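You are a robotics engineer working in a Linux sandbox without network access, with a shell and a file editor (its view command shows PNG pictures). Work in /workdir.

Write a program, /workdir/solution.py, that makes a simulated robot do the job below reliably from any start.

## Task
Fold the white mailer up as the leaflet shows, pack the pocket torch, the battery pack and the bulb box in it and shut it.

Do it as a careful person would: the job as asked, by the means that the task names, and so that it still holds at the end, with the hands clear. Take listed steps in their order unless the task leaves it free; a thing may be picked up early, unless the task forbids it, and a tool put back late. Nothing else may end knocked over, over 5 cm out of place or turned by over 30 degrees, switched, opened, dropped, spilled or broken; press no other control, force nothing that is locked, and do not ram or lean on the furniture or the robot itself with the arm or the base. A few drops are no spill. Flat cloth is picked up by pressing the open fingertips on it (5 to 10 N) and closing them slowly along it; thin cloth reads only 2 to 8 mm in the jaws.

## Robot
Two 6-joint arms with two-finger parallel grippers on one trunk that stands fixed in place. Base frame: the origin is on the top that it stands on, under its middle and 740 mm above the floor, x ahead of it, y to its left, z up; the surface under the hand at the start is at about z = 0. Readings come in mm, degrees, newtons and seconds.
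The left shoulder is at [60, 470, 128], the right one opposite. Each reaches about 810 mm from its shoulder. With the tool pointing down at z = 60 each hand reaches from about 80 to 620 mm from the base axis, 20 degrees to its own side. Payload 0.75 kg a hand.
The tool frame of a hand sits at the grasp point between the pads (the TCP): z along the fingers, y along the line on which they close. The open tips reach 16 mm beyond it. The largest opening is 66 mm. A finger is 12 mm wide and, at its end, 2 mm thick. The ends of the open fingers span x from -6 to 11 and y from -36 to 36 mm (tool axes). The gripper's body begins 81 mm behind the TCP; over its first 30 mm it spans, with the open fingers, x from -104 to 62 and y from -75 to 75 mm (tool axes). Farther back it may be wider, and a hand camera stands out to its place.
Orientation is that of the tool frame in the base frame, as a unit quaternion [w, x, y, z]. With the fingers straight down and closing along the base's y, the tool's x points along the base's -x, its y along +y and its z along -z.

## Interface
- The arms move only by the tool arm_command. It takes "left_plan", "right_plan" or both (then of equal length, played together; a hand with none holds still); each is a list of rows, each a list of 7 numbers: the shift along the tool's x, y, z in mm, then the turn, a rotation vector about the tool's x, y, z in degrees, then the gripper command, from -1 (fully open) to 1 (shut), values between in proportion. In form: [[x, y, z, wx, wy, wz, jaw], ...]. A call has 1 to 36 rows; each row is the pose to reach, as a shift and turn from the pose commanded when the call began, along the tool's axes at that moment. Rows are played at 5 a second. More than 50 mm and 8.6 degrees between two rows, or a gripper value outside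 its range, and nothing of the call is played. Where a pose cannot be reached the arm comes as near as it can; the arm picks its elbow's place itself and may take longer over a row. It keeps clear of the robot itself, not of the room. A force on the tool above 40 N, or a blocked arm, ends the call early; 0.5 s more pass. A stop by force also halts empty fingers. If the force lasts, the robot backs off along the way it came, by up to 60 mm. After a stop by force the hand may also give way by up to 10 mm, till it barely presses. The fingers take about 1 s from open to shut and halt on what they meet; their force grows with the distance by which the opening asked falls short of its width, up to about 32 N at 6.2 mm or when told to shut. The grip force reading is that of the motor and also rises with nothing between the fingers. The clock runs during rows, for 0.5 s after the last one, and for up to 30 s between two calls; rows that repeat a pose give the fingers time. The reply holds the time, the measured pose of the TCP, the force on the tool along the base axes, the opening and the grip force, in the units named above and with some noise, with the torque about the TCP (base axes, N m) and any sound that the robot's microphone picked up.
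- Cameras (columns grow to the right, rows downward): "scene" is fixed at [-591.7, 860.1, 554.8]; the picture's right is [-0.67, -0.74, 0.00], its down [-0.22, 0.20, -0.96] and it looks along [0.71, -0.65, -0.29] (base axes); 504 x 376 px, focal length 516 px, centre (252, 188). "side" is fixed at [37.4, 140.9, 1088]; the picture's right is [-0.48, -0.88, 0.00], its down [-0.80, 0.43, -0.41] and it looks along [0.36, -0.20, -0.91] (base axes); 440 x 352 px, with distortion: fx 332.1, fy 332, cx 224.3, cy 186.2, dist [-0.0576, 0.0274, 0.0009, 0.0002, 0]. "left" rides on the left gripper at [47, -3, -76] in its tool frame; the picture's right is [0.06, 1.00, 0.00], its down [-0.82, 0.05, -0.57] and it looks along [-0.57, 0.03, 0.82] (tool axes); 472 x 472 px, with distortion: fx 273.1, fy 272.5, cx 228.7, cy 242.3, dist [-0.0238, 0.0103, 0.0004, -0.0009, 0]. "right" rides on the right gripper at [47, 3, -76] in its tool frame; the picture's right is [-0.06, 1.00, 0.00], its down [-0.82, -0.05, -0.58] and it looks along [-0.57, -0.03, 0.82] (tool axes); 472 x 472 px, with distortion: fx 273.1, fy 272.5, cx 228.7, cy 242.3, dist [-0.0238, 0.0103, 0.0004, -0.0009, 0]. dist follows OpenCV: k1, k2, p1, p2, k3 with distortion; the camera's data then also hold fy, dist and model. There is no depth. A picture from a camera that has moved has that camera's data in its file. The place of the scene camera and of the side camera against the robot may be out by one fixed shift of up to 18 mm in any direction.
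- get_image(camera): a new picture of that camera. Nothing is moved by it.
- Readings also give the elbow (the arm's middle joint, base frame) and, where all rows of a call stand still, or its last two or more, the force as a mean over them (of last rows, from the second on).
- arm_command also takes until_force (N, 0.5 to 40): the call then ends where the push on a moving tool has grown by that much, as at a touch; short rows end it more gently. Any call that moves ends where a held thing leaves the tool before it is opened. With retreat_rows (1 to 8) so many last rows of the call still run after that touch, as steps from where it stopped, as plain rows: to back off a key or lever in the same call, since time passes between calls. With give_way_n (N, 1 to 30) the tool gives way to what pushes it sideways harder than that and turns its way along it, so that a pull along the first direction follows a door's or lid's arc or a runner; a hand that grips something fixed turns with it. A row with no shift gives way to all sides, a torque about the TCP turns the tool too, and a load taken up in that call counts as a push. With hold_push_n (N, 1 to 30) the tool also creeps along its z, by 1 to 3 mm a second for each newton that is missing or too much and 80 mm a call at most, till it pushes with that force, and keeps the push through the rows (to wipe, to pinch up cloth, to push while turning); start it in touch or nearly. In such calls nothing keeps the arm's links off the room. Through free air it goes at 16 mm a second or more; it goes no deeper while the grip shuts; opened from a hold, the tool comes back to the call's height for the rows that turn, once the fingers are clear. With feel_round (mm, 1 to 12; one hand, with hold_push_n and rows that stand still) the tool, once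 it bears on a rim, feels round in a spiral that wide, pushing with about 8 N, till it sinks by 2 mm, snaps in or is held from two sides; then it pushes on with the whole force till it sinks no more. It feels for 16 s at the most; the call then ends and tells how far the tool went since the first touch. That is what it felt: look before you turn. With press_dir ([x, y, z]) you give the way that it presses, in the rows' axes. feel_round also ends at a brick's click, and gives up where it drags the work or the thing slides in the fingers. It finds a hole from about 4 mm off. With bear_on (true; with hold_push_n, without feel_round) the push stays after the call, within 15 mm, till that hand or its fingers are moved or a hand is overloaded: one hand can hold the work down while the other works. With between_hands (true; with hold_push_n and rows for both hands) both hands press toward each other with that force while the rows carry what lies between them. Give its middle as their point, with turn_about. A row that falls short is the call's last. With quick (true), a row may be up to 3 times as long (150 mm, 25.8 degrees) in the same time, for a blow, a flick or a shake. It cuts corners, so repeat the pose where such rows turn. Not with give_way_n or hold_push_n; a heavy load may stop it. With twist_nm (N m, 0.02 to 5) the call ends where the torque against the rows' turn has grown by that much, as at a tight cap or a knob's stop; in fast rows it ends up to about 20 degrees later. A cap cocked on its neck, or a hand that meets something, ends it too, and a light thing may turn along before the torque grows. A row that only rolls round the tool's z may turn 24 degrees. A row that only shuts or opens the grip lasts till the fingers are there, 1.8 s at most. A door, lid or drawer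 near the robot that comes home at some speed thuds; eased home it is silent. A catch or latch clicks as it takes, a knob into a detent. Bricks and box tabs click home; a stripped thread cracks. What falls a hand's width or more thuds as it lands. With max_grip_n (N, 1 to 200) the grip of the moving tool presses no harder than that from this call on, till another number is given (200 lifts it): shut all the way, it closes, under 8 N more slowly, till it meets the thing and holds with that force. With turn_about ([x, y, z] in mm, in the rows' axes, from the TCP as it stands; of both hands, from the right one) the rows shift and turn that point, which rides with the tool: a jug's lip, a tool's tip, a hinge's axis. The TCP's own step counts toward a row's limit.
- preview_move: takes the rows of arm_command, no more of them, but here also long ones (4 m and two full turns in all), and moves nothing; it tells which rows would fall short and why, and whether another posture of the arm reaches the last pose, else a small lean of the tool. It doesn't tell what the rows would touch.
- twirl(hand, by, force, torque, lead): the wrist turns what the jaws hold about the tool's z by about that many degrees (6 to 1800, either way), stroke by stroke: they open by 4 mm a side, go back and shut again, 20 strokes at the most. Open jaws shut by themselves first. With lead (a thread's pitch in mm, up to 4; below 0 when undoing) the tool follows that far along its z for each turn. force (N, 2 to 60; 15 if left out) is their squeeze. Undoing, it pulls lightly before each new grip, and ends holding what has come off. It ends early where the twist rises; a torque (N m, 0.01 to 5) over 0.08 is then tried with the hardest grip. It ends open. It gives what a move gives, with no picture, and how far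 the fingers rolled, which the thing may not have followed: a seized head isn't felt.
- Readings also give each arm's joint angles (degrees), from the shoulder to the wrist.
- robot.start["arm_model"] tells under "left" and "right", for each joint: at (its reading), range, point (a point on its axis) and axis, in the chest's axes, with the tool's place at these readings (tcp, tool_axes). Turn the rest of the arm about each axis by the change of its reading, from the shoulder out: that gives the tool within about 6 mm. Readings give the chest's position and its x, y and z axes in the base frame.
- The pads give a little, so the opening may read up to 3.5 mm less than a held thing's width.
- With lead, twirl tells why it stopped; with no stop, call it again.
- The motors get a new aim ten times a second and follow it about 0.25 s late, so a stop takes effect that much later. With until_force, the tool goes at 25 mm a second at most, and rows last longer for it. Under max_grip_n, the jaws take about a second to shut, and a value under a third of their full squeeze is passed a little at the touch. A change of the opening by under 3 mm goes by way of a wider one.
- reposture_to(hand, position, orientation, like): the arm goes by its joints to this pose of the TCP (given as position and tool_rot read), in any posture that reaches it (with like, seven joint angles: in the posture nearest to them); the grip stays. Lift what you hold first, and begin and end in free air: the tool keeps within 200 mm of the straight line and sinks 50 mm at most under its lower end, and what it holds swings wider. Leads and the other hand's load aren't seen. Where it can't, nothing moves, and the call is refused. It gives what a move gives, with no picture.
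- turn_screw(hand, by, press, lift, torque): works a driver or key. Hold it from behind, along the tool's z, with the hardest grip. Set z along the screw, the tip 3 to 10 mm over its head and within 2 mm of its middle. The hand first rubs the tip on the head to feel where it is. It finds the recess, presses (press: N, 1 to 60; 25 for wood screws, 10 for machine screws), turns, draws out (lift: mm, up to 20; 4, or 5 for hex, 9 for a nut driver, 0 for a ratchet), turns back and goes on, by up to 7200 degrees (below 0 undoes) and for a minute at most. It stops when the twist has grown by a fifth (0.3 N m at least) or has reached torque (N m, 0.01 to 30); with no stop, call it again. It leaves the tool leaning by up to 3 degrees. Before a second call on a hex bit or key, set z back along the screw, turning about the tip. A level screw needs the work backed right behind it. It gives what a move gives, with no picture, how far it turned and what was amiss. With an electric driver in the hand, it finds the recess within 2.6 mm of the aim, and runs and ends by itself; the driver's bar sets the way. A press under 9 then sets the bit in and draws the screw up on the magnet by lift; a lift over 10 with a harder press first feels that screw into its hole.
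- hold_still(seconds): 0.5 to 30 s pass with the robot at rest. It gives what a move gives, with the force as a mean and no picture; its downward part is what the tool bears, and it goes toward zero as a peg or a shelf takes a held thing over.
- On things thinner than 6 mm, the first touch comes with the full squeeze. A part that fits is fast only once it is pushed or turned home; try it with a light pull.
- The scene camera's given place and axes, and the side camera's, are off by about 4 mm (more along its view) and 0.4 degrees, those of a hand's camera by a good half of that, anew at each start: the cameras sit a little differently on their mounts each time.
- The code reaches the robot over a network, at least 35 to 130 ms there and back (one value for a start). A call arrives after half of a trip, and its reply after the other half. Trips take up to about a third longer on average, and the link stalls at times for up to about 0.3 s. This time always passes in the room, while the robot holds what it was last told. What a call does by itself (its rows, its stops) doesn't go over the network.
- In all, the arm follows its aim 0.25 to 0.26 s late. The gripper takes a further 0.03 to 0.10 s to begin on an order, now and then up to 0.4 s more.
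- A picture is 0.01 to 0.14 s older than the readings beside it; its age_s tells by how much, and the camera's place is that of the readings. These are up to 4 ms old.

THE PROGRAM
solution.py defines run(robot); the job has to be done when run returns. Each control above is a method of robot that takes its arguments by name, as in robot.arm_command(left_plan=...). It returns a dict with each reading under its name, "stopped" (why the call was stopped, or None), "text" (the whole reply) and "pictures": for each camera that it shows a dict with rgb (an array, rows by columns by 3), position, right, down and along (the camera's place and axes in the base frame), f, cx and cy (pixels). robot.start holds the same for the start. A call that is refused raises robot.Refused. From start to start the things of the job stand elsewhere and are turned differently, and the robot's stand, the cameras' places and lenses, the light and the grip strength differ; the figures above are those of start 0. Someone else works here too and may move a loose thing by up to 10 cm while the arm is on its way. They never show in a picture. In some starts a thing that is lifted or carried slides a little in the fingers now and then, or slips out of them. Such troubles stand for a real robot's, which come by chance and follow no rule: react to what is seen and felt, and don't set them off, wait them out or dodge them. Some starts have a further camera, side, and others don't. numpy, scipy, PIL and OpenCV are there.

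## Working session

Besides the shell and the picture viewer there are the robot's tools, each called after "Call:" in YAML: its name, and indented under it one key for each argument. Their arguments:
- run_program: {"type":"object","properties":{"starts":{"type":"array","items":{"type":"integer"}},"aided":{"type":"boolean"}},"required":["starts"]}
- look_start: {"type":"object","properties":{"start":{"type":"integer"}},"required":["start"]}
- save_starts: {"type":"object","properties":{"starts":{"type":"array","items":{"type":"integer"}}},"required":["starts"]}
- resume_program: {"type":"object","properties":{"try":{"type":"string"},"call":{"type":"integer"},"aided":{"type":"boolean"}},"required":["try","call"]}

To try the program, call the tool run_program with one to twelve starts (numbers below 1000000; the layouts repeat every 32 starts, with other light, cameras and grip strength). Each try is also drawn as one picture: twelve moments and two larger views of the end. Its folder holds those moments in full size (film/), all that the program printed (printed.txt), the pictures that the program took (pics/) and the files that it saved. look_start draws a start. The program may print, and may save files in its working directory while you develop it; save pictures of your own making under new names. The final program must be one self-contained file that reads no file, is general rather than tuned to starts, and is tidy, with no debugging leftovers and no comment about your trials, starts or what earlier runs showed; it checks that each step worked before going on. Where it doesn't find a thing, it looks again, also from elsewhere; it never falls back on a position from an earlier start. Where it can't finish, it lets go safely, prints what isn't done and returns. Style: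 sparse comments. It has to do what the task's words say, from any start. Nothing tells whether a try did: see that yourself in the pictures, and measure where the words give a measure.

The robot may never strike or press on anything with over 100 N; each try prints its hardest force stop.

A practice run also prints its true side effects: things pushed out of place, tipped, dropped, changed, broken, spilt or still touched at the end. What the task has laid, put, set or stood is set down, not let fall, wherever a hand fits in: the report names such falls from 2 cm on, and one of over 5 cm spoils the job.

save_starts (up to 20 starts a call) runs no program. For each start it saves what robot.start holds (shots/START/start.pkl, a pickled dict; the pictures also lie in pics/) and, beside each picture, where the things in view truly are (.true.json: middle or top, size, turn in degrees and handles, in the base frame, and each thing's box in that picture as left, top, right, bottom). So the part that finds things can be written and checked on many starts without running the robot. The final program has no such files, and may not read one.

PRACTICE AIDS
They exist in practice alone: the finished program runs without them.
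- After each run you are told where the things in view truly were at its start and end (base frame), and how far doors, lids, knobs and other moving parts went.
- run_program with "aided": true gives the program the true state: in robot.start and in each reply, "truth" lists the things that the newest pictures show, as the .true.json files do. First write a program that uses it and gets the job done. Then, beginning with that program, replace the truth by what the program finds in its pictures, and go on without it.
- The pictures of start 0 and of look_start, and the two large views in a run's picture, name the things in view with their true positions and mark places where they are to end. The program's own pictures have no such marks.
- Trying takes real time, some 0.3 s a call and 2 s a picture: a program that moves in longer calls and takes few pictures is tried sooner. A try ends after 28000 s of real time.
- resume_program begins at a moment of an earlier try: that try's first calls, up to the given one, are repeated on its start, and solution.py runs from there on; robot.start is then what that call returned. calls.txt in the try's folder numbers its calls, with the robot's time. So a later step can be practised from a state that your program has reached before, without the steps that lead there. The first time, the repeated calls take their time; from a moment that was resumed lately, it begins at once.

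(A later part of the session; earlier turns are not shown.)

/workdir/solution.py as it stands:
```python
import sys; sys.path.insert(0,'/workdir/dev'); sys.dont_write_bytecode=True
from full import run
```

```bash
cd /workdir; cp bak/solution_077.py solution.py; cat src/g_job.py
```

```text
# ---------------------------------------------------------------- the job

FRONT = ['front', 'front ear+', 'front ear-']
BACK = ['back', 'back ear+', 'back ear-', 'lid', *LID_FLAPS]
WALLS = {'front': (), 'back': ()}
# where the hands reach best for the long walls, the side walls, the packing, the left wing and the lid
FOR_WALLS, FOR_SIDES = planar(218, -118, 0), planar(290, -90, 90)
FOR_PACKING = {'left': planar(290, 20, 90), 'right': planar(290, -50, 90)}
FOR_WING, FOR_LID = planar(310, -20, 90), planar(310, 45, 90)
# place in the mailer, the hand's tilt away from the lid, its rolls, and its turn against the item
PACKING = {TORCH: ((12, 22), 26, (90, -90), 0), BATTERY: ((22, -20), 3, (180,), 90), BULB: ((-38, -16), 3, (180,), 0)}


class Job(Hands):
    def prise(self, arm, name, length, along, peak=40):
        """Raises a flat flap: one fingertip stands on its crease, the other pinches its cut edge and lifts it."""
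        def plan(finger):
            H = self.M @ crease(name, self.angles)
            return [H @ tool(aim(180, tilt - a, 90 * finger), [anchor, along, z], w, finger) for a, z, w in track]

        wide = min(66, length + 5.5)
        anchor = length - wide + 5
        lifting = (0, 0, 0, 0, 0, 2, 5, 8, 8, 8, 12, 16, 20, *np.linspace(20, peak, 6), *[peak] * 12)
        track = [(0, 25, wide), (0, .5, wide), (0, .5, wide - 3), *[(a, .5, wide - 6) for a in lifting]]
        for tilt in (2.6, 3.2, 2, 2.6, 3.6):
            if self.bent(name) > 9.5:
                return
            poses = self.work(arm, plan, (1, -1), wide, [name])
            self.move(arm, *poses[:2], mm=6)
            self.bear(arm, 8)
            self.follow(arm, poses[2:9], openings=[45] * 7, max_grip_n=6)
            self.note(f'pinched {arm.width}')
            for arm.press, squeeze, stage in ((14, 6, poses[9:11]), (20, 8, poses[11:16]), (20, 10, poses[16:])):
                self.follow(arm, stage, max_grip_n=squeeze)
                self.note(f'prising {arm.width}')
            self.note(f'prised {arm.width}')
            self.grip(arm, wide, max_grip_n=200)
            arm.press = 0
            self.move(arm, raised(poses[-1], 20), raised(poses[0], 45), degrees=8)
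            self.settle(arm, 3)
            fit = self.weigh(self.picture(arm), [(self.M, self.angles)], {name: (12, 24)}, (12, 12, 4), WIDE[1:])
            self.adopt(fit, [name])
        need(self.bent(name) > 9.5, f'the {name} flap does not come up')

    def sweep(self, arm, track, moving, turns=(0,), rolls=(90, -90), leans=(0,), holder=None):
        """Poses that take a fingertip along a track of (point, crease frame, tilt, opening).

        The hand points against the frame's z, tilted toward its crease; a negative opening names the leading finger."""
        def plan(variant):
            turn, roll, lean = variant
            leaning = rot(EY * lean * sin(roll))
            return [self.M @ tool(H[:3, :3] @ aim(180 + turn, tilt, roll) @ leaning, point, w, -sin(roll))
                    for point, H, tilt, w in track]

        return self.work(arm, plan, list(itertools.product(turns, rolls, leans)), abs(track[0][3]), moving, holder)

    def wedge(self, name, bent, radius, along, tilt, play=0):
        """A row of a track that squeezes a flap toward its parent, with a fingertip behind each."""
        angles = {**self.angles, **bent}
        H, point = crease(name, angles), on_flap(name, angles, radius, along)
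        return point, H, tilt, -np.clip((apply(inv(H), point)[2] + 2.5 + play) / sin(tilt), 0, 66)

    def arc(self, name, along, rows, opening=0):
        H = crease(name, self.angles)
        return [(on_flap(name, {**self.angles, name: a}, r, along), H, tilt, opening) for a, r, tilt in rows]

    def lay_out(self):
        """Sets aside the items that are in the way and slides the blank to where both hands reach it."""
        walls_up = folded({'front': 90, 'back': 90}, GRID_PANEL, GRID_AT)[::2]
        later = [(blend(FOR_WALLS, FOR_SIDES, t), walls_up, 22 + 8 * t) for t in np.linspace(0, 1, 9)]
        later.append((FOR_WALLS, GRID_AT[::2], 30))
        for _ in range(11):
            self.park(self.left)
            self.survey(self.right)
            steps, places = self.way_to(FOR_WALLS)
            swept = later + [(M, GRID_AT[::2], 18) for M in places]
            keep_off = np.concatenate([np.c_[apply(M, P), np.full(len(P), margin)] for M, P, margin in swept])
            for name in ITEMS:
                self.put_aside(name, keep_off)
            self.note(f'view steps {steps.ravel()}')
            if alike(self.M, FOR_WALLS, 14, 5):
                return
            step = steps.sum(0) * [1, 1, 0] if abs(steps[1, 2]) < 4 else steps[0] if norm(steps[0]) > 15 else steps[1]
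            self.park(self.left)
            self.slide(step / np.ceil(max(1, abs(step[2]) / 85)) * (1, 1, 1.15))
            self.failures = 0
        need(alike(self.M, FOR_WALLS, 35, 10), 'the blank does not get to its place')

    def fold_front(self):
        arm, holder = self.right, self.left
        self.park(holder)
        self.survey(arm, {'front': (20, 55, 88)})
        if self.bent('front') < 80:
            self.prise(arm, 'front', 62.5, 40)
            rows = [(25, 85, 45), (0, 75, 45), (3, 53, 45)] + [(a, 53 - a / 25, 45) for a in (*range(15, 151, 15), 154)]
            holding = [(15, 38, -90)], [{'front': a} for a in (60, 120, 150)]
            poses = self.sweep(arm, self.arc('front', 30, rows), FRONT, (0, 20, -20), holder=holding)
            self.move(arm, *poses[:3], mm=6)
            self.move(arm, *poses[3:], mm=10)
            self.call('hold_still', seconds=10)
            self.note('over')
            self.move(arm, *poses[:5:-1], raised(poses[0], 50), mm=15)
            self.angles.update({'front': 88, 'front ear+': -12, 'front ear-': -12})
            self.note('front done#')
            self.lift_off(holder)
            self.park(holder)
            self.survey(arm, {'front': (20, 55), 'front ear+': (), 'front ear-': ()})
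        need(self.bent('front') > 78, 'the front wall does not stay up')

    def fold_back(self):
        arm, holder = self.left, self.right
        spots = [(-185, -12, 30), (-185, -12, 0), (-185, -12, 60), (180, -12, 150)]
        holding = spots, [{'back': a} for a in range(30, 151, 20)]
        self.park(holder)
        self.survey(arm, {'back': (35, 70, 88), 'tuck': (20,)})
        if self.bent('back') < 45:
            self.prise(arm, 'tuck', 56.8, 0)
            rows = [(10, 240, 40), (0, 230, 40), (2, 205, 40)]
            rows += [(a, 204, max(40, 10 + a / 3)) for a in range(10, 141, 10)]
            poses = self.sweep(arm, self.arc('back', -20, rows, 66), BACK, (0, 20, -20), holder=holding)
            self.move(arm, *poses[:3], mm=6)
            self.move(arm, *poses[3:], mm=15, rest=12)
            self.note('over')
            self.move(arm, *poses[:10:-1], pose(None, self.M[:3, :3] @ [0, 170, 5]) @ poses[11], mm=15)
            self.angles['back'], holding = 70, None
            self.note('raised#')
        if self.bent('back') < 80:
            rows = [(35, 110, 55), (50, 50, 55)] + [(a, 50 - a / 40, 55) for a in (*range(60, 151, 15), 154)]
            poses = self.sweep(arm, self.arc('back', -45, rows), BACK, (0, 15, -15), holder=holding)
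            self.move(arm, *poses, mm=8)
            self.insist(arm, poses[-1])
            self.call('hold_still', seconds=10)
            self.note('dwelt')
            self.move(arm, *poses[:2:-1], poses[0], mm=12)
            self.angles['back'] = 88
            self.note('back done#')
            self.lift_off(holder)
            self.park(arm)
            self.survey(holder, {'back': (35, 65), 'lid': (), 'tuck': ()})
            self.angles.update(back=self.bent('back') + .6 * self.bent('lid'), lid=0)
        need(self.bent('back') > 78, 'the back wall does not stay up')

    def bring(self, side, wall, goal):
        self.seize(side, wall, None if alike(self.M, goal) else goal)

    def fold_ears(self, side):
        arm, H = self.hands[side], crease('outer' + MARK[side], {})
        names = [f'{wall} ear{MARK[side]}' for wall in ('back', 'front')]
        self.bring(-side, 'front', FOR_SIDES)
        self.survey(arm, {**WALLS, **dict.fromkeys(names, (0, 45, 85))})
        for name, way, twist in zip(names, (side, -side), (22, 10)):
            if self.bent(name) > 65:
                continue
            track = [(on_flap(name, {**self.angles, name: a}, 38, 17 * way, 5),
                      H @ planar(0, 0, -way * np.interp(a, (0, 150), (-5, twist))), 52, 0)
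                     for a in (-50, *range(-30, 136, 15), 153)]
            track.insert(0, (track[0][0] + [55 * side, 0, 40], *track[0][1:]))
            poses = self.sweep(arm, track, [name], (0, 10, -10), (90, -90, 180))
            self.move(arm, *poses, mm=8, rest=18)
            self.note('ear over')
            self.move(arm, *poses[:8:-1], back(poses[9], 50), mm=15)
            self.angles[name] = 86
            self.note('ear done#')
        self.survey(arm, {**WALLS, **dict.fromkeys(names, (0, 45))})
        need(min(map(self.bent, names)) > 60, 'an ear does not stay in')

    def upright(self, arm, side):
        """Takes the lid by a wing and brings the back wall upright."""
        def plan(variant):
            leans = (self.bent('back') + 90) / 2, 94
            A, B = (self.across('lid', {'back': a}, 55, -100 * side, *variant) for a in leans)
            return [back(A, 65), A, B, back(B, 70)]

        poses = self.work(arm, plan, list(itertools.product(-side * np.array([45, 60, 75]), (1, -1))), 66)
        self.move(arm, *poses[:3], openings=[66, 66, 6], mm=8, rest=6)
        self.grip(arm, 50)
        self.move(arm, poses[3], mm=20)
        self.angles['back'] = 88
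        self.note('upright')
        self.survey(arm, WALLS)

    def fold_side(self, side):
        """Raises a side wall and rolls its inner half over, between the fingers, till the tabs are in their slots."""
        def row(wall, top, flap, radius, tilt, opening):
            point = on_flap(inner, {outer: wall, rim: top, inner: flap}, radius, -20 * side)
            return point, H, tilt, -(min(66, (90.5 - side * point[0]) / cos(tilt)) if opening is None else opening)

        arm = self.hands[side]
        names = outer, rim, inner = [part + MARK[side] for part in ('outer', 'rim', 'inner')]
        H, begun = crease(outer, {}), {outer: (0, 55, 90), rim: (0, 55, 80), inner: (15, 60, 100)}
        self.seize(-side, 'front' if side < 0 else 'outer')
        self.survey(arm, {**WALLS, **(begun if self.bent(inner) > 9.5 else {})})
        lower = [row(*r, None) for r in ((90, 95, 40, 31, 32), (90, 90, 55, 42, 24), (90, 85, 72, 47, 17))]
        lower += [(np.array([side * (90.3 - w * cos(tilt) / 2), -20, 15 + w * sin(tilt) / 2]), H, tilt, 0)
                  for tilt, w in ((15, 20), (7, 14), (0, 10), (-6, 10), (0, 26))]
        if self.bent(rim) + self.bent(inner) > 60:
            rows = [(25, 95, 55), (30, 54, 55), (50, 50, 55), (70, 50, 55), (90, 48, 52), (90, 32, 42)]
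            track = self.arc(outer, -20 * side, rows, 66) + lower
            poses = self.sweep(arm, track, names)
            self.move(arm, *poses[:6], mm=6)
        else:
            if side < 0 and self.bent('back') < 87:
                self.upright(arm, side)
            self.prise(arm, inner, 60.7, -15 * side, 36)
            rise = [(0, 0, 25, 85, 40, 0), (0, 0, 0, 75, 40, 0), (0, 0, 3, 51, 40, 0), (0, 0, 20, 50, 40, 0),
                    (12, 8, 24, 49, 40, 0), *[(wall, 8, 26, 49, 42, 0) for wall in (25, 40, 55, 70, 82, 93)]]
            leave = [(wall, 0, 10, 49, 48, 0) for wall in (70, 45, 20)]
            roll = [(20, 3, 15, 8, 52, 0), (40, 3, 15, 8, 52, 0), (55, 3, 15, 8, 48, 20), (70, 3, 15, 8, 44, 50),
                    (88, 3, 15, 8, 40, 66), (89, 25, 18, 9, 40, 66), (88, 50, 20, 11, 40, 66),
                    (88, 75, 22, 14, 40, 66), (88, 100, 25, 19, 40, 66)]
            track = [row(*r) for r in rise + leave + roll] + lower
            poses = self.sweep(arm, track, names)
            self.move(arm, *poses[:11], mm=8, rest=12)
            self.angles[outer], self.clicks = 55, 0
            self.move(arm, *poses[11:15], mm=12)
            self.move(arm, *poses[15:19], openings=[0, 20, 50, 66], mm=7)
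            self.move(arm, *poses[19:23], mm=4, rest=15)
            self.angles.update({rim: 55, inner: 35})
        self.note('rim')
        self.move(arm, *poses[-8:-5], openings=[-r[3] for r in lower[:3]], mm=5)
        self.note('rolled')
        self.angles.update({outer: 90, rim: 80, inner: 100})
        self.seat(arm, poses[-5:-1], poses[-1])
        self.angles.update(dict.fromkeys([*names, 'front', 'back ear' + MARK[side], 'front ear' + MARK[side]], 90))

    def seat(self, arm, rocking, astride):
        """Squeezes a side wall and rocks the hand: one way lifts the tabs over the floor, the other sinks them."""
        for _ in range(8):
            start = astride if arm.width > 11 else rocking[0]
            self.grip(arm, 26)
            self.move(arm, start, mm=5)
            self.grip(arm, 0, max_grip_n=200)
            self.note(f'squeezed {arm.width}')
            self.move(arm, *(rocking if arm.width > 11 else rocking[1:]), mm=3, degrees=2.5)
            self.note(f'turn {arm.width}')
            if self.clicks >= 2:
                break
        self.grip(arm, 26)
        self.move(arm, rocking[2], raised(rocking[2], 90), mm=15)
        self.note('side done#')
        need(self.clicks >= 2, 'the tabs of a side wall do not click home')

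    def put_in(self, name):
        def plan(roll):
            T = self.M @ tool(aim(90, tilt, roll) @ rot(EY * arm.lean), [x, y + tilt / 10, CARD + 4.5 + tilt / 12])
            return [back(T, 90), T]

        (x, y), tilt, rolls, turn = PACKING[name]
        self.release(self.right)
        arm = self.holder(name)
        if arm:
            self.park(arm)
            self.survey(self.other(arm), {'lid': ()})
        if not (arm and arm.ready and alike(self.M, FOR_PACKING[arm.name], 45, 20)):
            self.put_aside(name, self.footprint())
            arm = self.nearer(self.seek(name)[:3, 3])
            if not alike(self.M, FOR_PACKING[arm.name]):
                self.seize(-1, 'outer', FOR_PACKING[arm.name])
            self.release(self.right)
            self.park(self.other(arm))
            self.survey(arm, {'lid': ()})
        arm = self.pick(name, turn)
        self.set_down(arm, self.work(arm, plan, rolls, None)[1], 90)
        self.inside.add(name)
        self.note('put#')

    def pack(self):
        def within(place):
            return np.all(np.abs(apply(inv(self.M), place[:3, 3])[:2]) < (78, 52))

        for name in PACKING:
            if name not in self.inside:
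                self.put_in(name)
        self.park(self.left)
        view = self.survey(self.right, tilts=(4, 9)).view
        for name in PACKING:
            if not any(within(place) for _, place in view.find(name, CARD)):
                self.note(f'view unseen {name}')
                if self.search(name) and not within(self.items[name]):
                    self.inside.remove(name)
        need(len(self.inside) == len(PACKING), 'an item lies outside the mailer')

    def twist(self, arm, name, steps, radius, along, leans, rest):
        """Takes a flap between the fingers and turns it through the steps (lid, flap); the last two ease it back."""
        def plan(variant):
            way = [self.across(name, {'lid': lid, name: flap}, radius, along, *variant) for lid, flap in steps]
            return [back(way[0], 85), *way, back(way[-1], 85)]

        steps = [(self.bent('lid'), self.bent(name)), *steps]
        poses = self.work(arm, plan, list(itertools.product(leans, (1, -1))), 46, [name] + ['lid'] * (name == 'tuck'))
        self.move(arm, *poses[:2], mm=10)
        self.grip(arm, 0, max_grip_n=200)
        self.move(arm, *poses[2:-3], mm=7, rest=rest)
        self.note(f'{name} twisted {arm.width}#')
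        held = 1 < arm.width < 4
        self.move(arm, *poses[-3:-1], mm=10, degrees=6)
        self.grip(arm, 36)
        self.move(arm, poses[-1], mm=15)
        self.note(f'{name} left')
        need(held, f'the {arm.name} hand has lost the flap')
        self.angles[name] = steps[-1][1]
        self.survey(arm, {'lid': (14,), name: ()})

    def bend_tuck(self):
        self.bring(1, 'outer', FOR_LID)
        self.survey(self.right, {'lid': (14,), 'tuck': (20, 56)})
        if self.bent('tuck') < 48:
            steps = [(-4, 40), (-8, 52), (-11, 65), (-13, 80), (-15, 95), (-16, 106), (-6, 80), (3, 58)]
            self.twist(self.right, 'tuck', steps, 11, 0, (40, 50), 20)
        need(self.bent('tuck') > 45, 'the tuck flap does not stay bent')

    def fold_wing(self, side):
        """Bends a wing half way, as pushing on a flat one would only tip the lid, then squeezes it onto the lid."""
        arm, name = self.hands[side], 'wing' + MARK[side]
        self.bring(-side, 'outer', FOR_WING if side > 0 else FOR_LID)
        self.bear(self.other(arm), 8)
        self.survey(arm, {'lid': (14,), name: (0, 45, 95) if self.failures else ()})
        if self.bent(name) < 25:
            steps = [(self.bent('lid'), a) for a in (25, 45, 65, 84, 64, 42)]
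            self.twist(arm, name, steps, 15, 56 * side, side * np.array([20, 35, 50]), 8)
        need(self.bent(name) > 25, 'a wing does not stay bent')
        if self.bent(name) < 88:
            first = min(60, self.bent(name)) - 20
            track = [self.wedge(name, {name: a}, 43, 55 * side, min(120, 180 - a / 2), np.interp(a, (80, 120), (10, 0)))
                     for a in (first, *np.linspace(first, 100, 5), 120, 140, 160, 168)]
            track[0] = (track[0][0] + track[0][1][:3, :3] @ [45, 0, -25], *track[0][1:])
            poses = self.sweep(arm, track, [name], leans=side * np.array([15, 30, 42]))
            openings = [abs(r[3]) for r in track]
            self.move(arm, *poses[1:], openings=openings[1:], mm=7)
            self.note('wing over')
            self.call('hold_still', seconds=5)
            self.move(arm, *poses[-2:3:-1], openings=openings[-2:3:-1], mm=15)
            self.move(arm, back(poses[4], 60), mm=15)
            self.angles[name] = 95
            self.note('wing done#')
            self.survey(arm, {'lid': (14,), name: (0, 45, 65, 80)})
        need(self.bent(name) > 87, 'a wing does not stay folded')

    def lower_lid(self):
        """Creases the lid by pushing down on the tuck flap; a push on the lid itself would slide the mailer."""
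        arm = self.right
        self.release(self.left)
        self.park(self.left)
        self.survey(arm, {'lid': (15, 30), 'tuck': ()})
        if self.bent('lid') < 20:
            start = self.bent('lid') + self.bent('back') - 90
            shapes = [{}, {}, {'tuck': 70}]
            shapes += [{'back': 90, 'lid': max(a, start), 'tuck': 80} for a in (8, 20, 32, 43, 53)]
            shapes = [{**self.angles, **shape} for shape in shapes]
            track = [(on_flap('tuck', a, 20, 0), crease('tuck', a), 105 + .8 * a.get('lid', 0), 0) for a in shapes]
            track[0] = (track[0][0] + [0, 25, 40], *track[0][1:])
            poses = self.sweep(arm, track, ['lid', *LID_FLAPS], leans=(0, 15, 30))
            self.move(arm, *poses[1:], mm=6, rest=15)
            self.note('lid over#')
            self.move(arm, *poses[-2:3:-1], raised(poses[4], 45), mm=12)
            self.angles.update(back=86, lid=30)
            self.note('lid left#')
            self.survey(arm, {'lid': (0, 15), 'tuck': ()})
        need(self.bent('lid') > 17, 'the lid does not stay bent')

    def prop(self, arm):
        """Stands the open fingers against the back wall, so that the mailer cannot slide away."""
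        def plan(variant):
            T = self.M @ tool(rot(EY * variant[0]) @ aim(-90, *variant[1:]), [0, 60, 32])
            return [back(T, 45), T]

        self.move(arm, *self.work(arm, plan, list(itertools.product((0, 20, 35), (45, 55), (0, 180))), 66), mm=6)
        self.note('propped')

    def shut(self):
        """Squeezes the tuck flap toward the lid, steers it in behind the front wall and presses the lid down."""
        arm = self.right
        self.park(self.left)
        self.survey(arm, {'lid': (30, 50, 70, 88), 'tuck': (57, 95)} if self.failures else {'lid': ()})
        if self.failures < 3:
            self.prop(self.left)
            self.survey(arm, {'lid': (), 'tuck': ()})
        start, track = self.bent('lid') + self.bent('back') - 90, []
        if start < 58 or self.bent('tuck') < 75:
            steps = [(0, 80), (0, 100), (20, 114), *[(lid, 126) for lid in (26, 28, 40, 50, 58, 64, 69)]]
            track = [self.wedge('tuck', {}, 33, 0, 118)] * 2
            for lid, tuck in steps:
                angles = {'back': 90, 'lid': max(lid, min(start, 48)), 'tuck': tuck}
                track.append(self.wedge('tuck', angles, 33, 0, 124 + 5 * (lid > 50)))
        for lid, tilt in ((72, 150), (78, 160), (84, 168), (90, 170), (93, 170)):
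            angles = {'back': 90, 'lid': lid}
            track.append((on_flap('lid', angles, 67, 0, 2.5), crease('tuck', angles), tilt, 62))
        track[0] = (track[0][0] + track[0][1][:3, :3] @ [28, 0, -35], *track[0][1:])
        poses = self.sweep(arm, track, ['lid', *LID_FLAPS], leans=(0, 15, 30, 45))
        lag, propped = np.zeros(3), self.left.at
        for i in range(1, len(poses)):
            to_come = len(poses) - 1 - i
            lag *= min(1, (24 if to_come > 4 else 12) / (norm(lag) + .01))
            lag[:2] *= to_come != 4
            T = pose(None, (self.left.at - propped)[:3, 3]) @ poses[i]
            self.move(arm, pose(None, lag) @ T, openings=[abs(track[i][3])], mm=7, degrees=3)
            lag += .7 * (T - arm.at)[:3, 3] * (i > 1 and to_come > 1)
            self.note(f'shut {i} w{arm.width}' + '#' * (i in (7, 11)))
        self.bear(arm, 8)
        self.call('hold_still', seconds=30)
        above = (arm.at - poses[-1])[2, 3]
        self.note(f'above {above:.1f}')
        self.lift_off(arm)
        self.angles.update(back=90, lid=90, tuck=90)
        self.move(self.left, back(self.left.goal, 45))
        self.park(self.left)
        self.note('shut done#')
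        stray = self.survey(arm, {'lid': (5, 30, 55)}, (42,)).stray
        need(above < 8 and self.bent('lid') > 72 and stray < .08, 'the lid does not stay shut')

    def finish(self):
        self.recover()
        for arm in self.arms:
            if arm.holds:
                self.put_aside(arm.holds, self.footprint())
            self.park(arm)

    def steps(self):
        return [('finding the things', self.take_stock), ('laying the blank ready', self.lay_out),
                ('the front wall', self.fold_front), ('the back wall', self.fold_back),
                ('the left ears', lambda: self.fold_ears(1)), ('the right ears', lambda: self.fold_ears(-1)),
                ('the right wall', lambda: self.fold_side(-1)), ('the left wall', lambda: self.fold_side(1)),
                ('packing', self.pack), ('the left wing', lambda: self.fold_wing(1)), ('the tuck flap', self.bend_tuck),
                ('the right wing', lambda: self.fold_wing(-1)), ('the lid', self.lower_lid), ('shutting', self.shut)]

    def do(self):
        steps, troubles = self.steps(), 0
        while steps and self.failures < 5 and troubles < 30:
            try:
                self.note(f'STEP {steps[0][0]}')
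                steps[0][1]()
                steps, self.failures = steps[1:], 0
            except (Trouble, ValueError, self.robot.Refused) as trouble:
                print(f'At {steps[0][0]}: {trouble}')
                self.note(f'TROUBLE {trouble}#')
                self.failures, troubles = self.failures + 1, troubles + 1
                self.recover()
        undone = ', '.join(what for what, _ in steps)
        print(f'Not done: {undone}' if undone else 'The mailer is folded, packed and shut.')
        try:
            self.finish()
        except (Trouble, self.robot.Refused) as trouble:
            print(f'At taking the hands away: {trouble}')


def run(robot):
    Job(robot).do()
```

```bash
cd /workdir; cat src/d_arm.py
```

```text
# ---------------------------------------------------------------- arms

JOINTS = [0, 1, 3, 4, 5, 6]
UPPER_ARM, FOREARM, HAND = np.array([59.55, 0, 300]), 300, 199.7
JOINT_DRAG = np.array([.33, .57, .42, .18, .1, .3])      # degrees that a joint trails its command
JOINT_GIVE = np.array([.55, .152, .147, .9, .45, 0])       # degrees a N m
BODY = np.array([[0, -48, -103, 27], [0, 0, -108, 30], [0, 48, -103, 27], [-42, 0, -110, 26], [-78, 0, -108, 27],
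                 [48, 0, -82, 15], [0, 0, -155, 35], [0, 0, -200, 40]], float)
WALL = -600
FINGER = np.array([[4, 1, 11, 6], [3, 3, -2, 11], [1, 6, -22, 18], [0, 8, -52, 26]], float)


class Arm:
    """Joint angles are as read; adding offset to them gives the true posture."""

    def __init__(self, start, name):
        model = start['arm_model'][name]
        self.name, self.limits = name, np.array(model['range'])[JOINTS]
        self.root, self.sense = model['point'][1] + np.round(start['chest position']), np.sign(model['axis'][0][2])
        self.offset, self.bias, self.way = np.zeros((3, 6))
        self.mount = self.given_mount = inv(read_pose(start, name)) @ camera_pose(start['pictures'][name])
        self.tints = View(start['pictures'][name], np.eye(4)).tint + np.array([-.07, .07])
        self.read(start)
        self.want, self.sent, self.opening, self.press, self.drag = self.q, None, 66, 0, 0
        self.holds, self.load, self.lean, self.grasp, self.ready = None, np.zeros((0, 4)), 0, None, False

    def links(self, q):
        A = rot(EZ * self.sense * q[0])
        B, C = A @ rot(EY * q[1]), A @ rot(EY * (q[1] + q[2]))
        D = C @ rot(EZ * self.sense * q[3])
        R = D @ rot(EY * q[4]) @ rot(EZ * self.sense * q[5])
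        elbow = self.root + B @ UPPER_ARM
        wrist = elbow + C[:, 2] * FOREARM
        turn_axes = [self.sense * EZ, A[:, 1], A[:, 1], self.sense * C[:, 2], D[:, 1], self.sense * R[:, 2]]
        return pose(R, wrist + R[:, 2] * HAND), elbow, wrist, turn_axes

    def true_pose(self, q):
        return self.links(q + self.offset)[0]

    def postures(self, T):
        """Both wrist postures for a pose; the arm is straight where it falls short."""
        w = T[:3, 3] - T[:3, 2] * HAND - self.root
        d, u, lean = norm(w), norm(UPPER_ARM), deg(np.arctan2(UPPER_ARM[0], UPPER_ARM[2]))
        turn = deg(np.arctan2(w[1], w[0]))
        bend = deg(np.arccos(np.clip((d * d - u * u - FOREARM ** 2) / (2 * u * FOREARM), -1, 1)))
        lift = deg(np.arccos(w[2] / d) - np.arctan2(FOREARM * sin(bend), u + FOREARM * cos(bend))) - lean
        W = (rot(EZ * turn) @ rot(EY * (lift + bend + lean))).T @ T[:3, :3]
        a, b, c = deg([np.arctan2(W[1, 2], W[0, 2]), np.arccos(np.clip(W[2, 2], -1, 1)), np.arctan2(W[2, 1], -W[2, 0])])
        s = self.sense
        return [np.array([s * turn, lift, bend + lean, wrap(s * a + k), b * cos(k), wrap(s * c + k)]) for k in (0, 180)]

    def as_read(self, T, near):
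        return min(self.postures(T), key=lambda q: np.abs(q - near)[3:].sum())

    def heel(self, q):
        """The bend of the upper arm, which swings backward when the hand comes near."""
        way = np.array([sin(q[1]) * cos(q[0]), self.sense * sin(q[1]) * sin(q[0]), cos(q[1])])
        return self.root + UPPER_ARM[2] * way

    def room(self, q):
        return min(*(q - self.limits[:, 0]), *(self.limits[:, 1] - q), q[2] - 28, self.heel(q)[1] - WALL - 62)

    def solve(self, T, near):
        q = self.as_read(T, near + self.offset) - self.offset
        if self.room(q) < 2:
            raise Trouble(f'the {self.name} hand cannot reach {np.round(T[:3, 3])}')
        return q

    def line(self, poses, q, mm, degrees):
        path, A = [q], self.true_pose(q)
        for B in poses:
            n = int(np.ceil(max(1, *np.divide(gap(A, B), (mm, degrees)))))
            for i in range(n):
                path.append(self.solve(blend(A, B, (i + 1) / n), path[-1]))
            A = B

    def read(self, reply):
        self.q = self.as_read(read_pose(reply, self.name), np.array(reply[self.name + '_joint angles'])[JOINTS])
        self.force = np.array(reply.get(self.name + '_mean force', reply[self.name + '_ft_force']))
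        self.width = reply[self.name + '_width']

    @property
    def at(self):
        return self.true_pose(self.q)

    @property
    def goal(self):
        return self.true_pose(self.want)

    def command(self, q):
        """The pose to send so that the soft joints come to rest at q, pressing down and dragging as told."""
        T, elbow, wrist, turn_axes = self.links(q)
        step = (T - self.links(self.want)[0])[:2, 3]
        self.way, self.want = np.clip(self.way + (q - self.want) * 10, -1, 1), q
        pivots = [self.root, self.root, elbow, elbow, wrist, wrist]
        forces = [(1, .3 * self.root + .7 * elbow, 7.85 * EZ), (2, elbow + (wrist - elbow) / 3, 3.14 * EZ),
                  (3, wrist + (elbow - wrist) / 6, 4.02 * EZ), (4, apply(T, [0, 0, -147]), 1.18 * EZ),
                  (5, apply(T, [-10, 0, -95]), 6.87 * EZ),
                  (5, apply(T, [4, 0, 16]), np.r_[self.drag * step / (norm(step) + .1), -1] * self.press)]
        load = [sum(np.cross(at - pivots[i], f / 1000) @ turn_axes[i] for k, at, f in forces if k >= i)
                for i in range(6)]
        return self.links(q + JOINT_GIVE * load + self.bias + JOINT_DRAG * self.way)[0]

    def spheres(self, q, fingers=None):
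        """The hand and the forearm as spheres, with 'all' of the fingers, their 'roots' or none of them."""
        T, elbow, wrist, _ = self.links(q + self.offset)
        finger = FINGER[{'all': 0, 'roots': 2, None: 4}[fingers]:] + [0, self.opening / 2, 0, 0]
        hand = np.r_[BODY, finger, finger * [1, -1, 1, 1], self.load[:None if fingers == 'all' else 0]]
        arm = [[*(wrist + (elbow - wrist) * t), 32 + 24 * t] for t in np.linspace(.2, 1, 5)] + [[*self.heel(q), 48]]
        return np.r_[carry(T, hand), arm]


class Rig:
    """Moves both arms and keeps them clear of each other and of what stands about."""

    def __init__(self, robot):
        self.robot = robot
        self.arms = self.left, self.right = [Arm(robot.start, name) for name in ('left', 'right')]
        self.M, self.angles, self.doubts, self.clicks, self.failures = np.eye(4), {}, [], 0, 0
        self.dice = np.random.default_rng(0)
        mast = [[0, 0, z, 48 if z < 100 else 35] for z in range(20, 700, 40)]
        shoulders = [[*arm.root[:2], z, r] for arm in self.arms for z, r in ((0, 95), (90, 65), (135, 90))]
        self.fixtures = np.array(mast + shoulders, float)

    def other(self, arm):
        return self.right if arm is self.left else self.left

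    def bent(self, name):
        return self.angles.get(name, 0)

    def call(self, name, **args):
        reply = getattr(self.robot, name)(**args)
        if 'left_position' in reply:
            for arm in self.arms:
                arm.read(reply)
        self.clicks += ''.join(re.findall('heard:.*', reply.get('text', ''))).count('click')
        return reply

    def card(self, *changes, but=(), wary=0):
        """Spheres on the raised parts of the mailer, as it is and with each change of its creases."""
        keep = np.array([name not in but for name in PANELS])[GRID_PANEL]
        P = np.concatenate([folded({**self.angles, **change}, GRID_PANEL[keep], GRID_AT[keep])
                            for change in ({}, *changes, *self.doubts)])
        P = np.unique(np.round(P[P[:, 2] > 8] / 6), axis=0) * 6
        return np.c_[apply(self.M, P), 3 + wary * P[:, 2]]

    def clearance(self, arm, path, around, fingers):
        around, out = np.r_[self.fixtures, around], []
        for q in path:
            S = arm.spheres(q, fingers)
            low = (S[:, 2] - S[:, 3])[:None if fingers == 'all' else len(BODY)]
            out.append(min(distance(S, around), low.min() - 14, (S[:, 1] - S[:, 3]).min() - WALL))
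        return np.array(out)

    def choose(self, arm, options, around=None, fingers=None, limit=60, costs=None):
        """Of the options (lists of poses), the number of the easiest one and its path in the joints."""
        mate, ranked = self.other(arm), []
        around = mate.spheres(mate.q, 'all') if around is None else around
        for k, poses in enumerate(options):
            for q in arm.postures(poses[0]):
                try:
                    path = arm.line(poses, q - arm.offset, 25, 8)
                except Trouble:
                    continue
                cost = (np.abs(path[0] - arm.want).sum() / 60 + max(0, np.abs(np.diff(path, axis=0)).max() - 14)
                        + max(0, 10 - min(map(arm.room, path))) + max(0, 14 - np.abs(path[:, 4]).min()))
                cost += (0 if costs is None else costs[k]) + self.dice.uniform(-3, 3) * self.failures
                ranked.append((cost, k, path))
        best = (limit, None, None)
        for cost, k, path in sorted(ranked, key=lambda r: r[0]):
            if cost < best[0]:
                cost += 1.5 * max(0, 20 - self.clearance(arm, path, around, fingers).min())
                best = min(best, (cost, k, path), key=lambda r: r[0])
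        if best[1] is None:
            raise Trouble(f'the {arm.name} hand has no way to work at {np.round(options[0][-1][:3, 3])}')
        self.cost = best[0]
        return best[1:]

    def route(self, arm, q, legs):
        """Postures to pass on the way to q, each leg straight in the joints; legs keeps their shortfalls of room."""
        def lifted(near):
            found = [[]]
            for dz, back in itertools.product((50, 110, 180), (0, 80, -80)):
                T = raised(arm.true_pose(near), dz)
                T[:2, 3] += back * unit(arm.root[:2] - T[:2, 3])
                try:
                    found.append([arm.solve(T, near)])
                except Trouble:
                    pass
            inward = np.eye(6)[0] * -np.sign(arm.root[1]) * arm.sense
            return found + [[near + inward * turn] for turn in (25, 50) if near[0] * inward[0] < 20]

        def shortfall(a, b):
            key = a.tobytes() + b.tobytes()
            if key not in legs:
                t = np.linspace(0, 1, int(np.abs(b - a).max() / 6) + 8)
                clear = self.clearance(arm, a + (b - a) * t[:, None], around, 'all')
                allowed = np.minimum(20, np.minimum(max(clear[0] - 3, -30) + 200 * t * (clear[0] < 20),
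                                                    max(clear[-1] - 3, -30) + 200 * (1 - t) * (clear[-1] < 20)))
                legs[key] = max(0, (allowed - clear).max())
            return legs[key]

        mate = self.other(arm)
        best, around = (np.inf, [q]), np.r_[self.card(wary=.06), mate.spheres(mate.q, 'all')]
        for a, b in sorted(itertools.product(lifted(arm.want), lifted(q)), key=lambda ab: len(ab[0] + ab[1])):
            way = [arm.want, *a, *b, q]
            best = min(best, (sum(map(shortfall, way, way[1:])), way[1:]), key=lambda r: r[0])
            if best[0] == 0:
                break
        return best[1]

    def jump(self, arm, q):
        """Goes to a posture by the joints, and tells whether the robot found a way."""
        before, T = (arm.want, arm.way), arm.command(q)
        x, y, z, w = Rotation.from_matrix(T[:3, :3]).as_quat().tolist()
        try:
            reply = self.call('reposture_to', hand=arm.name, position=T[:3, 3].tolist(), orientation=[w, x, y, z],
                              like=np.insert(q, 2, 0).tolist())
        except self.robot.Refused as refusal:
            self.note(f'REFUSED {refusal} {before[0]} {q}')
            arm.want, arm.way = before
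            return False
        if self.let_slip(arm, reply):
            return self.jump(arm, q)
        arm.sent = T
        self.check(reply)
        return True

    def travel(self, arm, q):
        """Goes to a posture in jumps so short that the robot takes them straight in the joints."""
        count = int(np.abs(q - arm.want)[:5].max() / 120) + 1
        return all(self.jump(arm, step) for step in np.linspace(arm.want, q, count + 1)[1:])

    def let_slip(self, arm, reply):
        """Whether the call ended only because a flap that was being pushed slid out of the fingers."""
        return not arm.holds and 'left the tool' in (reply['stopped'] or '')

    def anchor(self, arm):
        """Makes the commanded pose known again, as rows count from it."""
        if arm.sent is None and not self.jump(arm, arm.q):
            arm.sent = arm.links(arm.q)[0]

    def check(self, reply):
        if reply['stopped'] or 'out of reach' in reply['text'] or 'short by' in reply['text']:
            for arm in self.arms:
                arm.want, arm.sent, arm.press = arm.q, None, 0
            raise Trouble(reply['stopped'] or 'a move fell short')

    def go(self, arm, q, opening=None):
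        """Takes the hand through free air to a posture."""
        if opening is not None and opening < arm.opening:
            self.grip(arm, opening)
        legs = {}
        for _ in range(6):
            refused = next((step for step in self.route(arm, q, legs) if not self.travel(arm, step)), None)
            if refused is None:
                break
            legs[arm.want.tobytes() + refused.tobytes()] = 999
        need(refused is None, f'the {arm.name} hand finds no way')
        if opening is not None and opening > arm.opening:
            self.grip(arm, opening)

    def play(self, arm, path, openings=None, **extras):
        """Takes the arm through the postures, with an opening for each."""
        self.anchor(arm)
        rows, done = [(arm.sent, arm.opening)], 1
        for q, arm.opening in zip(path, openings or [arm.opening] * len(path)):
            A, B = rows[-1][0], arm.command(q)
            n = int(np.ceil(max(1, *np.divide(gap(A, B), (49, 8.4)))))
            rows += [(blend(A, B, (i + 1) / n), arm.opening) for i in range(n)]
        while done < len(rows):
            batch = rows[done:done + 36]
            steps = [(inv(arm.sent) @ T, opening) for T, opening in batch]
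            plan = [np.r_[D[:3, 3], rotvec(D[:3, :3]), 1 - w / 33].tolist() for D, w in steps]
            arm.sent = batch[-1][0]
            reply = self.call('arm_command', **{arm.name + '_plan': plan}, **extras)
            if self.let_slip(arm, reply):
                row = re.search(r'row (\d+)', reply['stopped'])
                done += max(1, int(row[1]) - 1) if row else 36
                arm.sent = None
                self.anchor(arm)
            else:
                self.check(reply)
                done += 36
        arm.want = path[-1]

    def move(self, arm, *poses, openings=None, mm=12, degrees=4, rest=0, **extras):
        path, widths = [arm.want], [arm.opening]
        for T, width in zip(poses, openings or widths * len(poses)):
            leg = list(arm.line([T], path[-1], mm, degrees)[1:])
            path, widths = path + leg, widths + list(np.linspace(widths[-1], width, len(leg) + 1)[1:])
        self.play(arm, path[1:] + path[-1:] * rest, widths[1:] + widths[-1:] * rest, **extras)

    def follow(self, arm, poses, **extras):
        """Takes the hand through the poses, one pose a row."""
        self.play(arm, arm.line(poses, arm.want, 999, 999)[1:], **extras)

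    def grip(self, arm, opening, **extras):
        self.play(arm, [arm.want], [opening], **extras)

    def bear(self, arm, force):
        arm.press, arm.drag = force, 0
        self.play(arm, [arm.want])

    def lean_on(self, arm, T, force):
        """Feels for the surface near the pose and presses on it; gives how much higher it lies."""
        for dz in (2.5, 1.2, 0, -1.5):
            self.move(arm, raised(T, dz), mm=6)
            if arm.force[2] > 10:
                break
        higher = min(3, (arm.at - T)[2, 3])
        arm.want = arm.solve(raised(T, higher), arm.want)
        self.bear(arm, force)
        return higher

    def settle(self, arm, tolerance=1.0):
        for _ in range(2):
            if gap(arm.at, arm.goal)[0] < tolerance:
                break
            error = arm.want - arm.q
            big = np.abs(error) > .06
            arm.bias += error * big * np.where(error * arm.way > 0, 1, .5)
            arm.way = np.where(big, np.sign(error), arm.way)
            self.play(arm, [arm.want] * 2)

    def insist(self, arm, T, most=20):
        """Pushes on till the hand is at the pose in spite of what resists it."""
        more = np.zeros(3)
        for _ in range(2):
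            more += (T - arm.at)[:3, 3]
            self.move(arm, pose(None, more * min(1, most / norm(more))) @ T, mm=4, rest=1)

    def picture(self, arm):
        cam = self.call('get_image', camera=arm.name)['pictures'][arm.name]
        q = arm.as_read(camera_pose(cam) @ inv(arm.given_mount), arm.q)
        return View(cam, arm.true_pose(q) @ arm.mount, q, arm.tints, carry(inv(arm.mount), arm.load))
```

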